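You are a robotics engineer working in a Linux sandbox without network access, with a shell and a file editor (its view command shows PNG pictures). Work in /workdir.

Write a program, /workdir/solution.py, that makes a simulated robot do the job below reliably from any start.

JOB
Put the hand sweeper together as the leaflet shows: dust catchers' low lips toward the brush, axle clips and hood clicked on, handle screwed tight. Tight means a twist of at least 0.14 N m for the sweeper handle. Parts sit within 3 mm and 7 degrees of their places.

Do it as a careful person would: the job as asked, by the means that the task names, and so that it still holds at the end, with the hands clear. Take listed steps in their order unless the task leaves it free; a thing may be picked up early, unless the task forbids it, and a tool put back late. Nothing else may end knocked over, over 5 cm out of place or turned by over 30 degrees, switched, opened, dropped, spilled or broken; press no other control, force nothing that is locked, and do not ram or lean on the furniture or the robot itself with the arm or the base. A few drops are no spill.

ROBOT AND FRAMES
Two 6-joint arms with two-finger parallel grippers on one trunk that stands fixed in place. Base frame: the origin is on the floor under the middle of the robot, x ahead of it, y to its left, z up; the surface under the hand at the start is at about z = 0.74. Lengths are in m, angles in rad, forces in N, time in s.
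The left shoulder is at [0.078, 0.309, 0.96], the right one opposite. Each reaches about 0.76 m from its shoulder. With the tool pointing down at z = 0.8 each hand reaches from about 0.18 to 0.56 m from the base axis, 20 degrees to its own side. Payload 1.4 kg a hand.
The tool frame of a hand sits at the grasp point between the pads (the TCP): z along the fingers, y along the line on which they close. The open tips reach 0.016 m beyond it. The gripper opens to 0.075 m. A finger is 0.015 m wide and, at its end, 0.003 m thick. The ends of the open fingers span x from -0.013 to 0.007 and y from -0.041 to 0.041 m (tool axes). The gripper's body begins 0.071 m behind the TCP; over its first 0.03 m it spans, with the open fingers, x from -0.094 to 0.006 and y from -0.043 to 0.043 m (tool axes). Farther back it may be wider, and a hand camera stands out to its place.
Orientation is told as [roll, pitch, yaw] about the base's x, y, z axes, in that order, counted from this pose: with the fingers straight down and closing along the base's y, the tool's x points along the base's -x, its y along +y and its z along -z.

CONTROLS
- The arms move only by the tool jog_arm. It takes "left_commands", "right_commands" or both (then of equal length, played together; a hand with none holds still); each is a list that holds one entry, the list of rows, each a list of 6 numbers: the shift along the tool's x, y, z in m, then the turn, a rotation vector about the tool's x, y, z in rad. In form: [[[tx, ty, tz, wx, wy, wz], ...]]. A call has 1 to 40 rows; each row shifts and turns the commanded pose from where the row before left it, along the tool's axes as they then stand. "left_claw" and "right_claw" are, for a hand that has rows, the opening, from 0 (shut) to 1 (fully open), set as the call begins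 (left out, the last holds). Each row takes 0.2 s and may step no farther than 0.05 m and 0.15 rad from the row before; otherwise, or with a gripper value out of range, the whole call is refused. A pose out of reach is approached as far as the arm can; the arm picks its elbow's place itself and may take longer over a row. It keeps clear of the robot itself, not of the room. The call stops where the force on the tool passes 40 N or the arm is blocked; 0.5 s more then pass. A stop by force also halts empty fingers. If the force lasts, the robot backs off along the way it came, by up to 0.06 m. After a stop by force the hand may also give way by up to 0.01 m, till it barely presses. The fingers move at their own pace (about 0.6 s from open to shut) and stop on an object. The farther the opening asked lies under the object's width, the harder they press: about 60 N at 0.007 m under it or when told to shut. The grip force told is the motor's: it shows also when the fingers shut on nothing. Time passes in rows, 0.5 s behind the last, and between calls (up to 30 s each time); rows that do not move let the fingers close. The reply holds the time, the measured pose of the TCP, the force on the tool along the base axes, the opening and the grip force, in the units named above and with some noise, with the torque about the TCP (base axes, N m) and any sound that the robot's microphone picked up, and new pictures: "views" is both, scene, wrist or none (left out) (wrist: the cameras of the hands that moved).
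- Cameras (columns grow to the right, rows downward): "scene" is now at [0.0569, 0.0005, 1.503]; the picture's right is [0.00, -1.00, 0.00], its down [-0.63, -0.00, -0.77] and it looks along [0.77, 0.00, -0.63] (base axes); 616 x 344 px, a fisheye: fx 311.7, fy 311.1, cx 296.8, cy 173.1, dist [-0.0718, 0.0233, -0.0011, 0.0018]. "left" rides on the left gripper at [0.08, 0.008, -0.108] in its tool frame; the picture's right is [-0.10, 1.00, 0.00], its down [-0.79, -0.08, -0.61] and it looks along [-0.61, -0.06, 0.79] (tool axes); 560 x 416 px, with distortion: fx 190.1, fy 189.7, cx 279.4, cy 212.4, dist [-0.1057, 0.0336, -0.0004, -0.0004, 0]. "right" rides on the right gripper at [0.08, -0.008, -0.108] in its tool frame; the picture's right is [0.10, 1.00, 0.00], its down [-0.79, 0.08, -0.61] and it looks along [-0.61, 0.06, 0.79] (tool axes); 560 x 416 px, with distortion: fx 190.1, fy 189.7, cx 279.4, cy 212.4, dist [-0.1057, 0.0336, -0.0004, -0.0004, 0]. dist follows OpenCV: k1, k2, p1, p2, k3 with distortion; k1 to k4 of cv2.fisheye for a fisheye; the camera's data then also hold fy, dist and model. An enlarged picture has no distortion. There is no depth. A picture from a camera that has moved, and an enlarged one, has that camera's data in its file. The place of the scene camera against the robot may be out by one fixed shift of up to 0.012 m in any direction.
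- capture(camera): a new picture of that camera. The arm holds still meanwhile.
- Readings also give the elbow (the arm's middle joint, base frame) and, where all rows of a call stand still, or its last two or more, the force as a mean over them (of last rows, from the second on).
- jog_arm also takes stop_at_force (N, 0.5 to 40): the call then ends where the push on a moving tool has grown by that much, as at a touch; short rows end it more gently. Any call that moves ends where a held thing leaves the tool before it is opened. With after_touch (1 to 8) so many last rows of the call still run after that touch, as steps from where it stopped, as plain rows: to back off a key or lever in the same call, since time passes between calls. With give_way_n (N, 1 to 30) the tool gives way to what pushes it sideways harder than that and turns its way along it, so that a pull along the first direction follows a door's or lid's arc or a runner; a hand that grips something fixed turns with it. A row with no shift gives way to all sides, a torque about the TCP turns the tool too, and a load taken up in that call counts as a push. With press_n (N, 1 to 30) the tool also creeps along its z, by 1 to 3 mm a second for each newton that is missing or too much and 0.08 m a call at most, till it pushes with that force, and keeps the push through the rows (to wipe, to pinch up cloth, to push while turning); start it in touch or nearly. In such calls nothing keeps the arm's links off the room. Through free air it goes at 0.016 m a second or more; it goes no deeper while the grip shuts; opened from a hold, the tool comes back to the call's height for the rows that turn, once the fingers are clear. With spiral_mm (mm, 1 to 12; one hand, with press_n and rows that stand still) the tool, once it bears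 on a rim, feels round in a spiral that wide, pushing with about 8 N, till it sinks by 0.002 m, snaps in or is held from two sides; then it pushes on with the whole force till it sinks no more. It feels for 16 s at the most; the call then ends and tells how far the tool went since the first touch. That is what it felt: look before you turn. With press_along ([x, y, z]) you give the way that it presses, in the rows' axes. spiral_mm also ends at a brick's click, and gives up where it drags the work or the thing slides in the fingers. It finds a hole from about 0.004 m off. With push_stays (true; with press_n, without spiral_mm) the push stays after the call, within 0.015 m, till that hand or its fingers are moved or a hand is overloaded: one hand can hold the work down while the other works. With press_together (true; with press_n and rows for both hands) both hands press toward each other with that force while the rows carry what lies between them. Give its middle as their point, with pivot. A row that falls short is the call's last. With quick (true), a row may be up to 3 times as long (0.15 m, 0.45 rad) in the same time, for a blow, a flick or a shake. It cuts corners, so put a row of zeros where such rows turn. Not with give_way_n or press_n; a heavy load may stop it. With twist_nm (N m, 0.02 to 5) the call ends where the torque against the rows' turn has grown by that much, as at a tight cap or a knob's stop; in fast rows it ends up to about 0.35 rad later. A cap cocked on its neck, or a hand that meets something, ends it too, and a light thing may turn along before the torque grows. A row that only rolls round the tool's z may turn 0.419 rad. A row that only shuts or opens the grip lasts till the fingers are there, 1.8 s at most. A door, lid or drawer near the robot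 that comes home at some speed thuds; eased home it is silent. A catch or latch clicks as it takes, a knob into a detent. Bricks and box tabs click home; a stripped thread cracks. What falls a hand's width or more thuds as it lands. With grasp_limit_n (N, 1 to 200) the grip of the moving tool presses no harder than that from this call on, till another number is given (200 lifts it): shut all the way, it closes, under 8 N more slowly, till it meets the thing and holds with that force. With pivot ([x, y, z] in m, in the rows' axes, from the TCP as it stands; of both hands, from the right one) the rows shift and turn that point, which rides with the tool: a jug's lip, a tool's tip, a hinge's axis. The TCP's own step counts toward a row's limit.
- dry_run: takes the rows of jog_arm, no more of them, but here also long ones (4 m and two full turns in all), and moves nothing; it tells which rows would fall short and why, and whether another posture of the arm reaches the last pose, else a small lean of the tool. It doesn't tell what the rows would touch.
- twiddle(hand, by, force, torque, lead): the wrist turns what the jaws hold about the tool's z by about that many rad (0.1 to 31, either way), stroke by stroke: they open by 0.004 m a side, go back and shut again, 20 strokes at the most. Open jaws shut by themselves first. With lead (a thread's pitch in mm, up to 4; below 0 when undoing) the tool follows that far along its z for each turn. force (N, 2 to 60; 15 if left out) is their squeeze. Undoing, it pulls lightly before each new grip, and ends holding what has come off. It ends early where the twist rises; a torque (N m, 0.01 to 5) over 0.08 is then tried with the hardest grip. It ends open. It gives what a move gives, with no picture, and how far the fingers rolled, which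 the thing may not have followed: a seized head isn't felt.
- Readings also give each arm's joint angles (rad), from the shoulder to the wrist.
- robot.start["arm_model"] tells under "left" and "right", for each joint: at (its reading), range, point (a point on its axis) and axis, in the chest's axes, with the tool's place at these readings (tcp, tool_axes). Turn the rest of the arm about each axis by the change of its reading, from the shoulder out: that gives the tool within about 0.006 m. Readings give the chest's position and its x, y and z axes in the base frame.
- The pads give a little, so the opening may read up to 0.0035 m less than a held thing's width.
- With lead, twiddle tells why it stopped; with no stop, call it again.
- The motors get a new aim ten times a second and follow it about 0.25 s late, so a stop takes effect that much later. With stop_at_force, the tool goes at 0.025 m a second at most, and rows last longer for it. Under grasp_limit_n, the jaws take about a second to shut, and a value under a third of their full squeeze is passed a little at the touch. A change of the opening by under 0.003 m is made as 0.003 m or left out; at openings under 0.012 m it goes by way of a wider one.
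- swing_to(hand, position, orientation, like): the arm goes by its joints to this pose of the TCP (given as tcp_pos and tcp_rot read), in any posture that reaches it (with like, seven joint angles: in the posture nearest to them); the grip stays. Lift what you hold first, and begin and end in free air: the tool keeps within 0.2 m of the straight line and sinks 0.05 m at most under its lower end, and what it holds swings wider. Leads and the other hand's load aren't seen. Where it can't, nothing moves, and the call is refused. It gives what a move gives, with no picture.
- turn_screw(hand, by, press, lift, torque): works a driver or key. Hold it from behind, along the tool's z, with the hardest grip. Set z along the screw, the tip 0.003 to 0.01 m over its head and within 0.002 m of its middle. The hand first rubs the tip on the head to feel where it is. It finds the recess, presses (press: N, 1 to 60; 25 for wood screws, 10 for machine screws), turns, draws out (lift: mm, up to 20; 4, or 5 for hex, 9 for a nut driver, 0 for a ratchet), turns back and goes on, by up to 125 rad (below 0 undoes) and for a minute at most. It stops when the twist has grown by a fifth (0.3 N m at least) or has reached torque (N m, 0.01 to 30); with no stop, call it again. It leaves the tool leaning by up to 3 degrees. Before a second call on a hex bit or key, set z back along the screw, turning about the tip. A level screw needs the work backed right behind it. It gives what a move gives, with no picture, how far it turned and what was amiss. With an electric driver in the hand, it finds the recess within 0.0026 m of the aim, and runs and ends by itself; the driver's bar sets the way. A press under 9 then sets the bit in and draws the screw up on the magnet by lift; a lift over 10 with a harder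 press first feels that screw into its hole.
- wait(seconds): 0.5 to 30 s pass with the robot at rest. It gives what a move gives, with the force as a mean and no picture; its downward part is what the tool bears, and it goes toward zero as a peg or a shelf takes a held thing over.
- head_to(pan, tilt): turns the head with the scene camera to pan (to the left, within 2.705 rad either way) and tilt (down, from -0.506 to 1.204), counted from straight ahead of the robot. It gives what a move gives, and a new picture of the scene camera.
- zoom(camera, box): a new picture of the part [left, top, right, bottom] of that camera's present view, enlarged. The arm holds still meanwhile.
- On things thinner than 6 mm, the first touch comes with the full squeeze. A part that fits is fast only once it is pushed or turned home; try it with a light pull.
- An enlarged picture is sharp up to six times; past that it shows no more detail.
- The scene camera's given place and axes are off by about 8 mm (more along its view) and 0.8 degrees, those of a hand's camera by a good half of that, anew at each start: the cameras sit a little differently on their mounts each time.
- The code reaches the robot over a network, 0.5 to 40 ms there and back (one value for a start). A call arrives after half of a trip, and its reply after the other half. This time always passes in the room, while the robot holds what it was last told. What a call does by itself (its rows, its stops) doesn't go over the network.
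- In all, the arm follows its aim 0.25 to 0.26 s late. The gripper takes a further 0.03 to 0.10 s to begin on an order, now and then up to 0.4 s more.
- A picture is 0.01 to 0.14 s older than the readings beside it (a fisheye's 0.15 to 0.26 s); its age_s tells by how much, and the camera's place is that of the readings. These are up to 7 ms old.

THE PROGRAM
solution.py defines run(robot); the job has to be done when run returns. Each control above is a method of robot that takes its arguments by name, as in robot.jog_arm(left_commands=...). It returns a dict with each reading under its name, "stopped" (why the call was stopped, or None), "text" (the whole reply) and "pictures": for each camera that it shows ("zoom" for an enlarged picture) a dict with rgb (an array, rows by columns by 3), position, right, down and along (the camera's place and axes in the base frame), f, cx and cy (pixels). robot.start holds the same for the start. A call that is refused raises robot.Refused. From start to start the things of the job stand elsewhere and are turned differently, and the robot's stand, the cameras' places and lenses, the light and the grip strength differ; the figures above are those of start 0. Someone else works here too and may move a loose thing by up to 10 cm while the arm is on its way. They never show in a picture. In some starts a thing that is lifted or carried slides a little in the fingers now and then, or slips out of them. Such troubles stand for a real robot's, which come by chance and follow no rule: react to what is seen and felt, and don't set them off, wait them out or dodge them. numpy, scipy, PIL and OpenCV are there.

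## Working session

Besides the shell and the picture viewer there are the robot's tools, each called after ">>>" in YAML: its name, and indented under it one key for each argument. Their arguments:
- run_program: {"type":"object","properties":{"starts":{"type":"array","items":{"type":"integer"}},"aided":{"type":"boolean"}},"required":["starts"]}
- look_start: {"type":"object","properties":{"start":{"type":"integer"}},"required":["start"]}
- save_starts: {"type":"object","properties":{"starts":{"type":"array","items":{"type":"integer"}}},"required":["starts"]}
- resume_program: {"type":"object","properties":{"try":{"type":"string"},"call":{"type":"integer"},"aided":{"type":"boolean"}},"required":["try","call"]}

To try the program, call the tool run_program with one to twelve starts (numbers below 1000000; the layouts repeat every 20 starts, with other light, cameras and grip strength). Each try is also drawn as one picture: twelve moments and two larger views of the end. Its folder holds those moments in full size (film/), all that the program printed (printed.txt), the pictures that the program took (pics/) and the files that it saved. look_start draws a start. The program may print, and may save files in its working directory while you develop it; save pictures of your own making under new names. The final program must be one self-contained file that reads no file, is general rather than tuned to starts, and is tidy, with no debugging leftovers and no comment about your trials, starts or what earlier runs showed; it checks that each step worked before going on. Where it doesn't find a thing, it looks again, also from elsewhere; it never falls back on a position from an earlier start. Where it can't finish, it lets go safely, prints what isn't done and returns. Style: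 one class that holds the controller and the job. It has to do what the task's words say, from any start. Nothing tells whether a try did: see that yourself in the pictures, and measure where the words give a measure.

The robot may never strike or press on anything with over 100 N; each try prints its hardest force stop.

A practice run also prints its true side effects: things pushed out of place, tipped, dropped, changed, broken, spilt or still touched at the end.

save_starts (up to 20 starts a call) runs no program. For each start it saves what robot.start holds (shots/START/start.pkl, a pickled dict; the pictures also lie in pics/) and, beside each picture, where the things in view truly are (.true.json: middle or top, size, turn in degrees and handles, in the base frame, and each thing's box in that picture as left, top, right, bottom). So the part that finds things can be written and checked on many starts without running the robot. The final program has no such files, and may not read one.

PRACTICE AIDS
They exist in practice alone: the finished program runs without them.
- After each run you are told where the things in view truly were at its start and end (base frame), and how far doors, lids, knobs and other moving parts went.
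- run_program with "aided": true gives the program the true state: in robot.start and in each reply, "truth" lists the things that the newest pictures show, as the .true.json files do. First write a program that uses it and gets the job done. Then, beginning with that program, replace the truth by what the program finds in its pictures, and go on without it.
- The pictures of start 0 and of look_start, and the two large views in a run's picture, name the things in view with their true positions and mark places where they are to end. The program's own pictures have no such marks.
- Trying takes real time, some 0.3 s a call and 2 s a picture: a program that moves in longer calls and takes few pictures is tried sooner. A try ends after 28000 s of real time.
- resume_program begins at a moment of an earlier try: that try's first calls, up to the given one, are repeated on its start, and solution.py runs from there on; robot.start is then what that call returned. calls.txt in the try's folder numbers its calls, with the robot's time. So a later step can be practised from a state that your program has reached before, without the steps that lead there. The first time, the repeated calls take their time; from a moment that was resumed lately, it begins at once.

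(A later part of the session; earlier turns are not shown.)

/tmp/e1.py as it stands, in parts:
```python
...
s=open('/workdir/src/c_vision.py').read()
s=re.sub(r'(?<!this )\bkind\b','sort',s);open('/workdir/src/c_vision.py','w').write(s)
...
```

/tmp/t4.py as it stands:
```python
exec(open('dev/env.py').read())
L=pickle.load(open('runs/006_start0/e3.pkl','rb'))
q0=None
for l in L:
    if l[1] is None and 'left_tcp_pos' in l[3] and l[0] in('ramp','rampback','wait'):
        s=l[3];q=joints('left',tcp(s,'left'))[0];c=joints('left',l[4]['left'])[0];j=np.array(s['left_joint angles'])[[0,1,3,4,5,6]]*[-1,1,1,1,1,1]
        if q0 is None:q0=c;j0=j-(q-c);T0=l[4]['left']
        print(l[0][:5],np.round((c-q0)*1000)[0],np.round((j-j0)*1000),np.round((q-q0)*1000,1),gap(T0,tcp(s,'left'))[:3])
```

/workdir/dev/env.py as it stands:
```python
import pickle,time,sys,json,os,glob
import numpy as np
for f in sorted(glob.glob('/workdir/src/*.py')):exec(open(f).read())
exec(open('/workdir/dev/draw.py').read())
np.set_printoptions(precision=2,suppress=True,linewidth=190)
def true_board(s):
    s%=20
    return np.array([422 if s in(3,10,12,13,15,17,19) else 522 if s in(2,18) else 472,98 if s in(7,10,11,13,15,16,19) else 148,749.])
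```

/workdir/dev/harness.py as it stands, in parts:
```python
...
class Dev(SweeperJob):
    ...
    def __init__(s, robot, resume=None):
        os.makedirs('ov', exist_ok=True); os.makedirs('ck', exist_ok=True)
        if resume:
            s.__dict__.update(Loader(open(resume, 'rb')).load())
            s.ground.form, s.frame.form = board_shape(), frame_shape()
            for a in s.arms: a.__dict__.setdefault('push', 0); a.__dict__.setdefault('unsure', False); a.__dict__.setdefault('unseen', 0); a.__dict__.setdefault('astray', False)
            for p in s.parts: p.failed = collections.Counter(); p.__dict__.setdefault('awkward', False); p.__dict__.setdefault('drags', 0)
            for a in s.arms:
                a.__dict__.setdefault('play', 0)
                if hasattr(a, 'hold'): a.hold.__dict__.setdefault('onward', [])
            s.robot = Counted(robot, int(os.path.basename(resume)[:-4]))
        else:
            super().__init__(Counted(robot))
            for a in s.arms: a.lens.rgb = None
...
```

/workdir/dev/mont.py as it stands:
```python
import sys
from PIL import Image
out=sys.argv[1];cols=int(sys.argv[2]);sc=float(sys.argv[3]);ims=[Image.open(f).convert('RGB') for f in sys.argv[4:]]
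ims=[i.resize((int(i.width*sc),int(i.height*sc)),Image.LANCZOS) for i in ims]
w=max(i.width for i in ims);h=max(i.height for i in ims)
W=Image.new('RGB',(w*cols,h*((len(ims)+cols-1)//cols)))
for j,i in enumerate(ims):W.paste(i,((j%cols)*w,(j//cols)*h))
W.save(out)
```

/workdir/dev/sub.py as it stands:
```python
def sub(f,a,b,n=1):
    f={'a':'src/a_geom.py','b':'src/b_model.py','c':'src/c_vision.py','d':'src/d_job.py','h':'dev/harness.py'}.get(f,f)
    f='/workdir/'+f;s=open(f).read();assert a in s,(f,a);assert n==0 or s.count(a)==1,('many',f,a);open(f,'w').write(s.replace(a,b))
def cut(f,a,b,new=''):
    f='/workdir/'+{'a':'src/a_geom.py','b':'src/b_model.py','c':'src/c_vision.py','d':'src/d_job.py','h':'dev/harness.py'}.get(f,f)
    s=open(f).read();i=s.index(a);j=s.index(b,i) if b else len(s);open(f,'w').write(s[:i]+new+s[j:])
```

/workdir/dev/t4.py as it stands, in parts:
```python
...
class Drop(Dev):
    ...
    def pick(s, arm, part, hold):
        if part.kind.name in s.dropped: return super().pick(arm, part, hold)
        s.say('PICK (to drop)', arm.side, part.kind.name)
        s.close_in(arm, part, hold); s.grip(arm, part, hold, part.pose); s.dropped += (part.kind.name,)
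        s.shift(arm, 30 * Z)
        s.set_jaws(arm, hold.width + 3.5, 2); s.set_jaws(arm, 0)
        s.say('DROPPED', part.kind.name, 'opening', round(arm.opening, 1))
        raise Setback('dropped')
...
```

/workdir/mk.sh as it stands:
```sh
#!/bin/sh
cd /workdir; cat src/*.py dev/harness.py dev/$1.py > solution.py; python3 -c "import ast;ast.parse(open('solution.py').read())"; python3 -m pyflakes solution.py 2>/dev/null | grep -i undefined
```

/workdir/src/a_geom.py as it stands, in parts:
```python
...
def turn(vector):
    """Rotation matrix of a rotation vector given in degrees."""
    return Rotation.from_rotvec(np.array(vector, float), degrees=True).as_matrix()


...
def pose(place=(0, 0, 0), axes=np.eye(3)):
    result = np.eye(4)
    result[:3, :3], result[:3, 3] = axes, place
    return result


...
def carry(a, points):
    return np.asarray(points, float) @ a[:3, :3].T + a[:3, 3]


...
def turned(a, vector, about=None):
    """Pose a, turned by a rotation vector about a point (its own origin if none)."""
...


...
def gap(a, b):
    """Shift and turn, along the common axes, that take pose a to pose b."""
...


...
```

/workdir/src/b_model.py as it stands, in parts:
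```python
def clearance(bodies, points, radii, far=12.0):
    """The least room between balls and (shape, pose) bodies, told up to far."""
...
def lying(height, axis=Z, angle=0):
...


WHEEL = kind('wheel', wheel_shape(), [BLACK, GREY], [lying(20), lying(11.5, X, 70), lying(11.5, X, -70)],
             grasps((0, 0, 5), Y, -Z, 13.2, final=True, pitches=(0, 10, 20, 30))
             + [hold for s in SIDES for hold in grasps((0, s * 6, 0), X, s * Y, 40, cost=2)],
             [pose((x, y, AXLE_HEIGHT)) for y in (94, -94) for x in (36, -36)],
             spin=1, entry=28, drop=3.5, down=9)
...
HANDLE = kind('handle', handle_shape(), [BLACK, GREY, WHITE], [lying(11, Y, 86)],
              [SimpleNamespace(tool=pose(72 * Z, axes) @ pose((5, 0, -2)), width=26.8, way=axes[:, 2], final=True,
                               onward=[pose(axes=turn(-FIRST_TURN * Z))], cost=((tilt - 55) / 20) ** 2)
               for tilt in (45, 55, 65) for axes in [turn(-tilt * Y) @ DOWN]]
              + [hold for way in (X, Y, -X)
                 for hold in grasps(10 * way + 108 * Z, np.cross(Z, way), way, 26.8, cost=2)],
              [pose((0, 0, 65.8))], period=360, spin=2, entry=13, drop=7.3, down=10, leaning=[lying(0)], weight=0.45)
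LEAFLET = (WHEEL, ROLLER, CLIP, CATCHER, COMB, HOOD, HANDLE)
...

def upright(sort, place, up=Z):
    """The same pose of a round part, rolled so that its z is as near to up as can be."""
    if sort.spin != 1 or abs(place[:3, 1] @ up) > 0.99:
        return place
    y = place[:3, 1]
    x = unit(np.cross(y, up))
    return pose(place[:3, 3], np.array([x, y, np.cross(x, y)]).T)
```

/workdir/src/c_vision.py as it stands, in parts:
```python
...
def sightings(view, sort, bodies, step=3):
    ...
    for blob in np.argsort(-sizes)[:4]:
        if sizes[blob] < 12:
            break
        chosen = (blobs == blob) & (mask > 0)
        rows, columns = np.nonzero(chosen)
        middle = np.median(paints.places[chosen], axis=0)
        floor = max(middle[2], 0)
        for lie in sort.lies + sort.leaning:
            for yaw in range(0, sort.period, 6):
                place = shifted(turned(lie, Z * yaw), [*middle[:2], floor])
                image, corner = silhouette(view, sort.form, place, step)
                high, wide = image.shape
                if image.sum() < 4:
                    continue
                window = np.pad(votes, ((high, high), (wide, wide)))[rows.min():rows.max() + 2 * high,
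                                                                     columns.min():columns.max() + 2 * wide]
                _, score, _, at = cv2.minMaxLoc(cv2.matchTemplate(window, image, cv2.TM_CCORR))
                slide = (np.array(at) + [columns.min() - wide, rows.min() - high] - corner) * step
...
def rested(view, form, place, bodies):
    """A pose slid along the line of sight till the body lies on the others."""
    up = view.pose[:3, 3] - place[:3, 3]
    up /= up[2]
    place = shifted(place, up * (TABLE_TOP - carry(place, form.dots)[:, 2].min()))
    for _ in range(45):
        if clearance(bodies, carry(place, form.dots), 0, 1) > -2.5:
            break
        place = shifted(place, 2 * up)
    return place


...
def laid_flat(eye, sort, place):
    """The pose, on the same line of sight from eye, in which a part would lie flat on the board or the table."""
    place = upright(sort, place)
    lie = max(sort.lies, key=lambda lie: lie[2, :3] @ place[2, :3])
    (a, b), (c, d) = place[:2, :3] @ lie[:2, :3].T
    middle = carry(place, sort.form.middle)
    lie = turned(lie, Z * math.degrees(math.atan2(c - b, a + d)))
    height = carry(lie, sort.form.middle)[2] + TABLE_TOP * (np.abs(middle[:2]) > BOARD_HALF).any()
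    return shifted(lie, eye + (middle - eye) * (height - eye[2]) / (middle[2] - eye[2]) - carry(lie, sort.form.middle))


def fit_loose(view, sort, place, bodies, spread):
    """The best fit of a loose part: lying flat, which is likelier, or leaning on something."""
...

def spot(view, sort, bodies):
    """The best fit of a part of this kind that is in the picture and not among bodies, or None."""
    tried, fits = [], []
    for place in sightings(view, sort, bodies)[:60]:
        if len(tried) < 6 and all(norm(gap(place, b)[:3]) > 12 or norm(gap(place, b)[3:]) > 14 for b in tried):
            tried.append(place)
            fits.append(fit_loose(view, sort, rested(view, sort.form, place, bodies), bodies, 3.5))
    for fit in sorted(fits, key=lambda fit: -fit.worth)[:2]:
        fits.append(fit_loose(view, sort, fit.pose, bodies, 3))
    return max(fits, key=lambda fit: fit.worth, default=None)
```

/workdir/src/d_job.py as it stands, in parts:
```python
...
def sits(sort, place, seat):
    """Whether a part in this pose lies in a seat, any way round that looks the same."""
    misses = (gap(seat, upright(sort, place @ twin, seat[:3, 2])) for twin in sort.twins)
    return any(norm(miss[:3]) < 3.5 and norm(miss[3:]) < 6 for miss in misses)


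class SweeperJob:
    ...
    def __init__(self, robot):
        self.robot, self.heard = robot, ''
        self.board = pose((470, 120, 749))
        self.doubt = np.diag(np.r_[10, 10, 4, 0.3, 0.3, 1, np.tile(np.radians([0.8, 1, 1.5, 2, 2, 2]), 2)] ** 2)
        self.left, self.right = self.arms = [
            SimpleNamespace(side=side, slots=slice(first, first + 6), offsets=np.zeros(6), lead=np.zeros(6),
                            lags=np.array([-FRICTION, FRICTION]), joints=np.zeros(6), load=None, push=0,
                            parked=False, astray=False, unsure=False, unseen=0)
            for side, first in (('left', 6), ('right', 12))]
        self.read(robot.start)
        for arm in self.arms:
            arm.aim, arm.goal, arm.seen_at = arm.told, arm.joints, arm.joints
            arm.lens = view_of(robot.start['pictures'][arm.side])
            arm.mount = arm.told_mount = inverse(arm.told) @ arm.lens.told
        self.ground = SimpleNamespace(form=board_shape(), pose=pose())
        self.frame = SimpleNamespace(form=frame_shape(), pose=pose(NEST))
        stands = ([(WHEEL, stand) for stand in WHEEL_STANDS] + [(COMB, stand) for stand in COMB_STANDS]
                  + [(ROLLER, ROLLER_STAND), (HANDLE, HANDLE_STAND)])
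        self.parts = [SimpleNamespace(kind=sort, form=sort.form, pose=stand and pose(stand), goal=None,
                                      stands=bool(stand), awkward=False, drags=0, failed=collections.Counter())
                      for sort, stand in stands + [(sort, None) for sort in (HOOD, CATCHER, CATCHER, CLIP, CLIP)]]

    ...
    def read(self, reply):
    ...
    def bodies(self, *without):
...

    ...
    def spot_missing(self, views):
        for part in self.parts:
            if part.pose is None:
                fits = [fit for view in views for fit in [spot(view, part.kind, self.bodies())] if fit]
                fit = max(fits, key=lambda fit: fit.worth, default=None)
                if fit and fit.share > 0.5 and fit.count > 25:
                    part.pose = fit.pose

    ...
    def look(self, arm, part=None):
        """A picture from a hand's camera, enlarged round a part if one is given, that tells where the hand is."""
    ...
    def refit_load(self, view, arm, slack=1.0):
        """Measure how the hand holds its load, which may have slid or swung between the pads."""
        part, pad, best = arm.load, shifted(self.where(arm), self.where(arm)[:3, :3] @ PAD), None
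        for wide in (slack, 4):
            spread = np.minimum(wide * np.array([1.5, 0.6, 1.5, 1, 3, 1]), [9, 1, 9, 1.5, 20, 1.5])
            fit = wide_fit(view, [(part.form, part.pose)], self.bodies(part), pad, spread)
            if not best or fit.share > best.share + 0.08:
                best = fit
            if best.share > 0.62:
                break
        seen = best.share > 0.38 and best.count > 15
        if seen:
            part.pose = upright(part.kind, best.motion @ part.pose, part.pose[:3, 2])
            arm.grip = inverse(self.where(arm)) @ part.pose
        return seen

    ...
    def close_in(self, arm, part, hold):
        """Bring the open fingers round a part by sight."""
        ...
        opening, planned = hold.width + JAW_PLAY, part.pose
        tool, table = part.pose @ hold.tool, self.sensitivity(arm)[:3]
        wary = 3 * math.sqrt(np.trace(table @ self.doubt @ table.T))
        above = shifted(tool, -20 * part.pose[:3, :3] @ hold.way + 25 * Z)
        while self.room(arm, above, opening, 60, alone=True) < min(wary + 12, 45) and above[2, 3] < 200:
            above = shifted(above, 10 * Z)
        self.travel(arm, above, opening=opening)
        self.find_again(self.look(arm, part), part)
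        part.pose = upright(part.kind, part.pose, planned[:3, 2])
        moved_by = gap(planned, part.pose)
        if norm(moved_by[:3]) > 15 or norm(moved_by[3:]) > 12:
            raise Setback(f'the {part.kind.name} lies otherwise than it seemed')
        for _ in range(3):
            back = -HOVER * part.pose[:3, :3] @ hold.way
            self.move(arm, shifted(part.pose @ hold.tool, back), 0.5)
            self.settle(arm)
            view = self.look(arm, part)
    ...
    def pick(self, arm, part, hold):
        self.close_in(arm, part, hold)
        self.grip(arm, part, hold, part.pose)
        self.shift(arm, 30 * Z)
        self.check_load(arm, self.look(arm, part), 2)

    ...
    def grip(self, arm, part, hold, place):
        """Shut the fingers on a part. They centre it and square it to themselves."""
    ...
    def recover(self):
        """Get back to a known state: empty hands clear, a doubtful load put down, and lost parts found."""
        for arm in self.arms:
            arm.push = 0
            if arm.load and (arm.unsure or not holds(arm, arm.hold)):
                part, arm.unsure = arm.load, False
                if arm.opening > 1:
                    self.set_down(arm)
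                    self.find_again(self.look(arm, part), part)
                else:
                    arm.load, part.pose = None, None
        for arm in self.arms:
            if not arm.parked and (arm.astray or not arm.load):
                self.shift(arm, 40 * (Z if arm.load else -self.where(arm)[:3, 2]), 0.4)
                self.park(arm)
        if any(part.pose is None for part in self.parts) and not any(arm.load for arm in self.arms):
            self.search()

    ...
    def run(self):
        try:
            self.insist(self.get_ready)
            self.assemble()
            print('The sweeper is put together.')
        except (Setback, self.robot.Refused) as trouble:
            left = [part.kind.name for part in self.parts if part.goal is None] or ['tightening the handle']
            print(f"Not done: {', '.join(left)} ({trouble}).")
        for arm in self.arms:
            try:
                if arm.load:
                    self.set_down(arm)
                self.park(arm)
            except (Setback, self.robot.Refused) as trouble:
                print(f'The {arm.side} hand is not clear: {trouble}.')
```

```bash
cd /workdir; cp -r src dev/src_049; cat > /tmp/e.py <<'EOF'
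exec(open('/workdir/dev/sub.py').read())
cut('b','def upright(',None,'''def rolled(sort, place, like=None):
    """The same pose of a round part, rolled about its axis to match another pose, or else the way it lies."""
    if sort.spin is None:
        return place
    axis, top = np.eye(3)[sort.spin], sort.lies[0][2, :3]
    wanted, across = (Z if like is None else like[:3, :3] @ top) @ place[:3, :3], np.cross(axis, top)
    return place @ pose(axes=turn(axis * math.degrees(math.atan2(wanted @ across, wanted @ np.cross(across, axis)))))


''')
sub('b',"period=360, spin=2, entry=13, drop=7.3, down=10, leaning=[lying(0)], weight=0.45)",
 "period=360, spin=2, lean=(10, 10), entry=13, drop=7.3, down=10,\n              leaning=[lying(0)], weight=0.45)")
sub('c',"place = upright(sort, place)","place = rolled(sort, place)")
sub('d',"upright(sort, place @ twin, seat[:3, 2])","rolled(sort, place @ twin, seat)")
sub('d',"upright(part.kind, best.motion @ part.pose, part.pose[:3, 2])","rolled(part.kind, best.motion @ part.pose, part.pose)")
sub('d',"upright(part.kind, part.pose, planned[:3, 2])","rolled(part.kind, part.pose, planned)",0)
sub('c',"""            for yaw in range(0, sort.period, 6):
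""","""            for yaw in range(0, 1 if sort.spin and abs(lie[2, sort.spin]) == 1 else sort.period, 6):
""")
sub('c',"""        if clearance(bodies, carry(place, form.dots), 0, 1) > -2.5:
            break
""","""        dots = carry(place, form.dots)
        if clearance(bodies, np.r_[dots, dots + 4 * Z], 0, 1) > -2.5:
            break
""")
sub('c',"""def spot(view, sort, bodies):
    \"\"\"The best fit of a part of this kind that is in the picture and not among bodies, or None.\"\"\"
    tried, fits = [], []
""","""def spot(view, sort, bodies, hint=None):
    \"\"\"The best fit of a part of this kind that is in the picture and not among bodies, or None.\"\"\"
    tried, fits = [], [] if hint is None else [fit_loose(view, sort, hint, bodies, 3.5)]
""")
sub('d',"""                fits = [fit for view in views for fit in [spot(view, part.kind, self.bodies())] if fit]
                fit = max(fits, key=lambda fit: fit.worth, default=None)
                if fit and fit.share > 0.5 and fit.count > 25:
""","""                fits = filter(None, (spot(view, part.kind, self.bodies(), part.home) for view in views))
                fit = max(fits, key=lambda fit: fit.worth, default=None)
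                if fit and fit.share > 0.5 and fit.count * fit.share > 14:
""")
sub('d',"""        self.parts = [SimpleNamespace(kind=sort, form=sort.form, pose=stand and pose(stand), goal=None,
                                      stands=bool(stand), awkward=False, drags=0, failed=collections.Counter())
""","""        self.parts = [SimpleNamespace(kind=sort, form=sort.form, pose=stand and pose(stand), home=stand and pose(stand),
                                      stands=bool(stand), goal=None, awkward=False, drags=0,
                                      failed=collections.Counter())
""")
sub('d',"""        self.close_in(arm, part, hold)
        self.grip(arm, part, hold, part.pose)
""","""        self.close_in(arm, part, hold)
        part.home = part.pose
        self.grip(arm, part, hold, part.pose)
""")
sub('d',"""                    arm.load, part.pose = None, None
""","""                    arm.load, part.pose = None, part.home  # Where it was taken from is the first place to look.
""")
sub('d',"""        except (Setback, self.robot.Refused) as trouble:
            left =""","""        except Exception as trouble:  # Whatever has gone wrong, the hands must end empty and clear.
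            left =""")
sub('h',"p.__dict__.setdefault('awkward', False);","p.__dict__.setdefault('awkward', False); p.__dict__.setdefault('home', None);")
sub('dev/t4.py',"s.close_in(arm, part, hold); s.grip(","s.close_in(arm, part, hold); part.home = part.pose; s.grip(")
EOF
python3 /tmp/e.py; grep -n upright src/*.py dev/*.py | head; awk 'length>120' src/*.py; cat > /tmp/t.py <<'EOF'
exec(open('/workdir/dev/off.py').read())
for k in (WHEEL,HANDLE):
    P=turned(k.lies[0],[3,2,57]);Q=P@pose(axes=turn(np.eye(3)[k.spin]*133))
    print(gap(P,rolled(k,Q,P)),gap(P,rolled(k,Q)),gap(P,laid_flat(np.array([0,0,500.]),k,Q)))
EOF
python3 /tmp/t.py; timeout 550 python3 dev/lost.py handle,comb
```

```text
[ 0.  0.  0.  0. -0.  0.] [ 0.    0.    0.    0.26 -0.17 -0.02] [-0.    0.    0.   -1.61 -3.06 -0.01]
[ 0.  0.  0. -0. -0. -0.] [ 0.    0.    0.   -1.89 -2.88 -0.22] [-0.01 -0.02 -0.   -1.62 -3.06 -0.23]
80 brush comb 205 None 2
80 handle 380 (np.float64(0.9), 40, array([ -42., -146.,    0.,    0.,    2.,    0.])) 22
82 brush comb 202 (np.float64(0.98), 86, array([ -51., -266.,   -0.,   -0.,    0.,  178.])) 6
82 handle 343 (np.float64(0.73), 80, array([-72.,  19.,  11.,   0.,  86.,  88.])) 13
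83 brush comb 220 None 1
85 brush comb 191 (np.float64(1.0), 52, array([ -56., -265.,   10.,  171.,   90.,  171.])) 7
85 handle 305 (np.float64(0.36), 88, array([-176.,  -42.,    2.,   -0.,   86.,   90.])) 11
87 brush comb 218 (np.float64(1.0), 83, array([ -45., -268.,    0.,   -0.,    0.,    0.])) 6
90 brush comb 225 (np.float64(1.0), 48, array([ -56., -265.,   10.,  167.,   89.,  167.])) 7
91 brush comb 208 None 1
91 handle 356 (np.float64(0.78), 83, array([-79.,  -2.,  11.,  -0.,  86., -89.])) 13
93 brush comb 258 (np.float64(1.0), 51, array([ -55., -264.,   10.,  153.,   89.,  153.])) 8
94 brush comb 191 None 2
94 handle 351 (np.float64(0.81), 73, array([ -24., -113.,    9.,  -86.,   90.,  143.])) 23
96 brush comb 236 None 1
96 handle 398 (np.float64(0.37), 91, array([-176.,   52.,    2.,    0.,   86.,  -91.])) 8
98 brush comb 367 None 1
98 handle 473 (np.float64(0.88), 76, array([  22., -146.,    7., -170.,   89.,    7.])) 11
99 brush comb 210 (np.float64(0.98), 84, array([ -52., -265.,    0.,   -0.,   -0.,   -1.])) 6
99 handle 324 (np.float64(0.85), 79, array([ -15., -150.,   21.,    6.,   85., -103.])) 20
```

```bash
cd /workdir; for s in 80 82 85 91 94 96 98 99; do echo $s $(awk '/DROPPED handle/{f=1} f&&/TRUTH/{print;exit}' runs/049_start$s/log.txt); done; python3 dev/mont.py /tmp/m.jpg 5 1 $(cat /tmp/l.txt)
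```

```text
80 #380 t773 TRUTH [([-25.0, -151.0, 67.0], 25.0, 0)]
82 #343 t695 TRUTH [([-55.0, 73.0, 19.0], -4.0, 90)]
85 #318 t640 TRUTH [([166.0, -333.0, 23.0], 73.0, 105)]
91 #369 t716 TRUTH [([-76.0, -50.0, 28.0], 3.0, 90)]
94 #364 t724 TRUTH [([-78.0, -160.0, 21.0], 140.0, 91)]
96 #400 t755 TRUTH [([179.0, -293.0, 13.0], -51.0, 93)]
98 #486 t897 TRUTH [([-48.0, -148.0, 20.0], 88.0, 90)]
99 #337 t684 TRUTH [([-26.0, -224.0, 30.0], -17.0, 90)]
```

View /tmp/m.jpg

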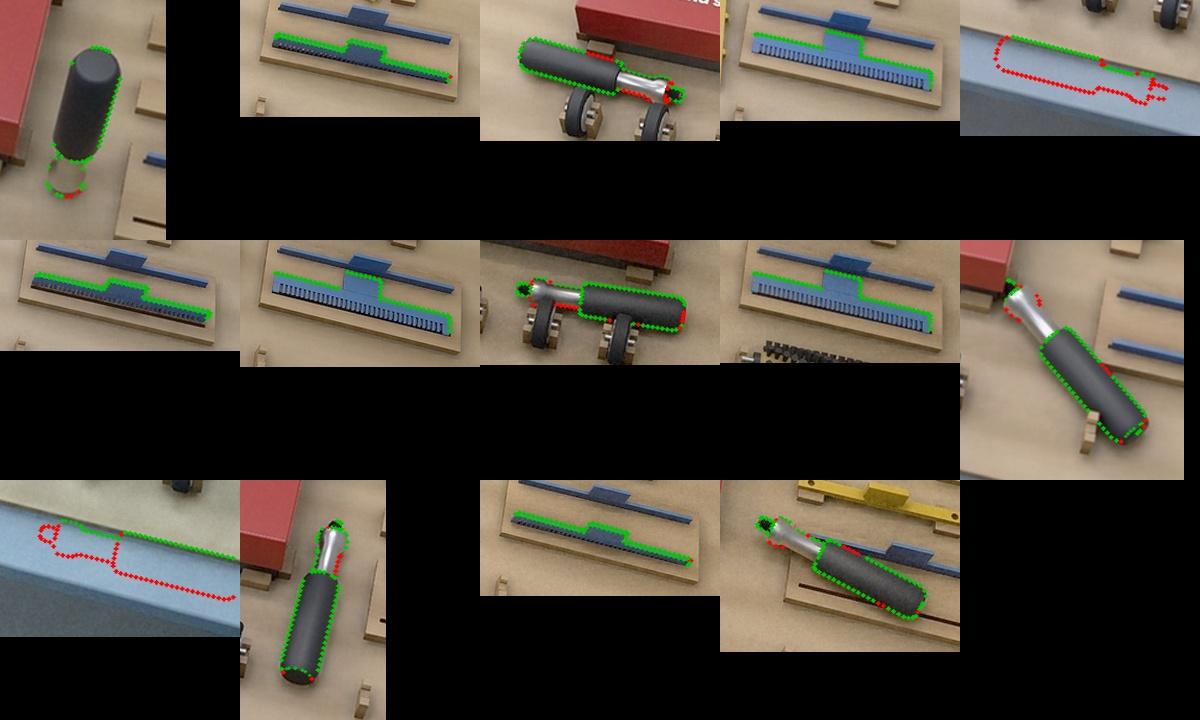

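```bash
cd /workdir; ./mk.sh t4; python3 - <<'EOF'
import os
os.chdir('/tmp');exec(open('/workdir/solution.py').read());print('ok')
EOF
```

```text
ok
```

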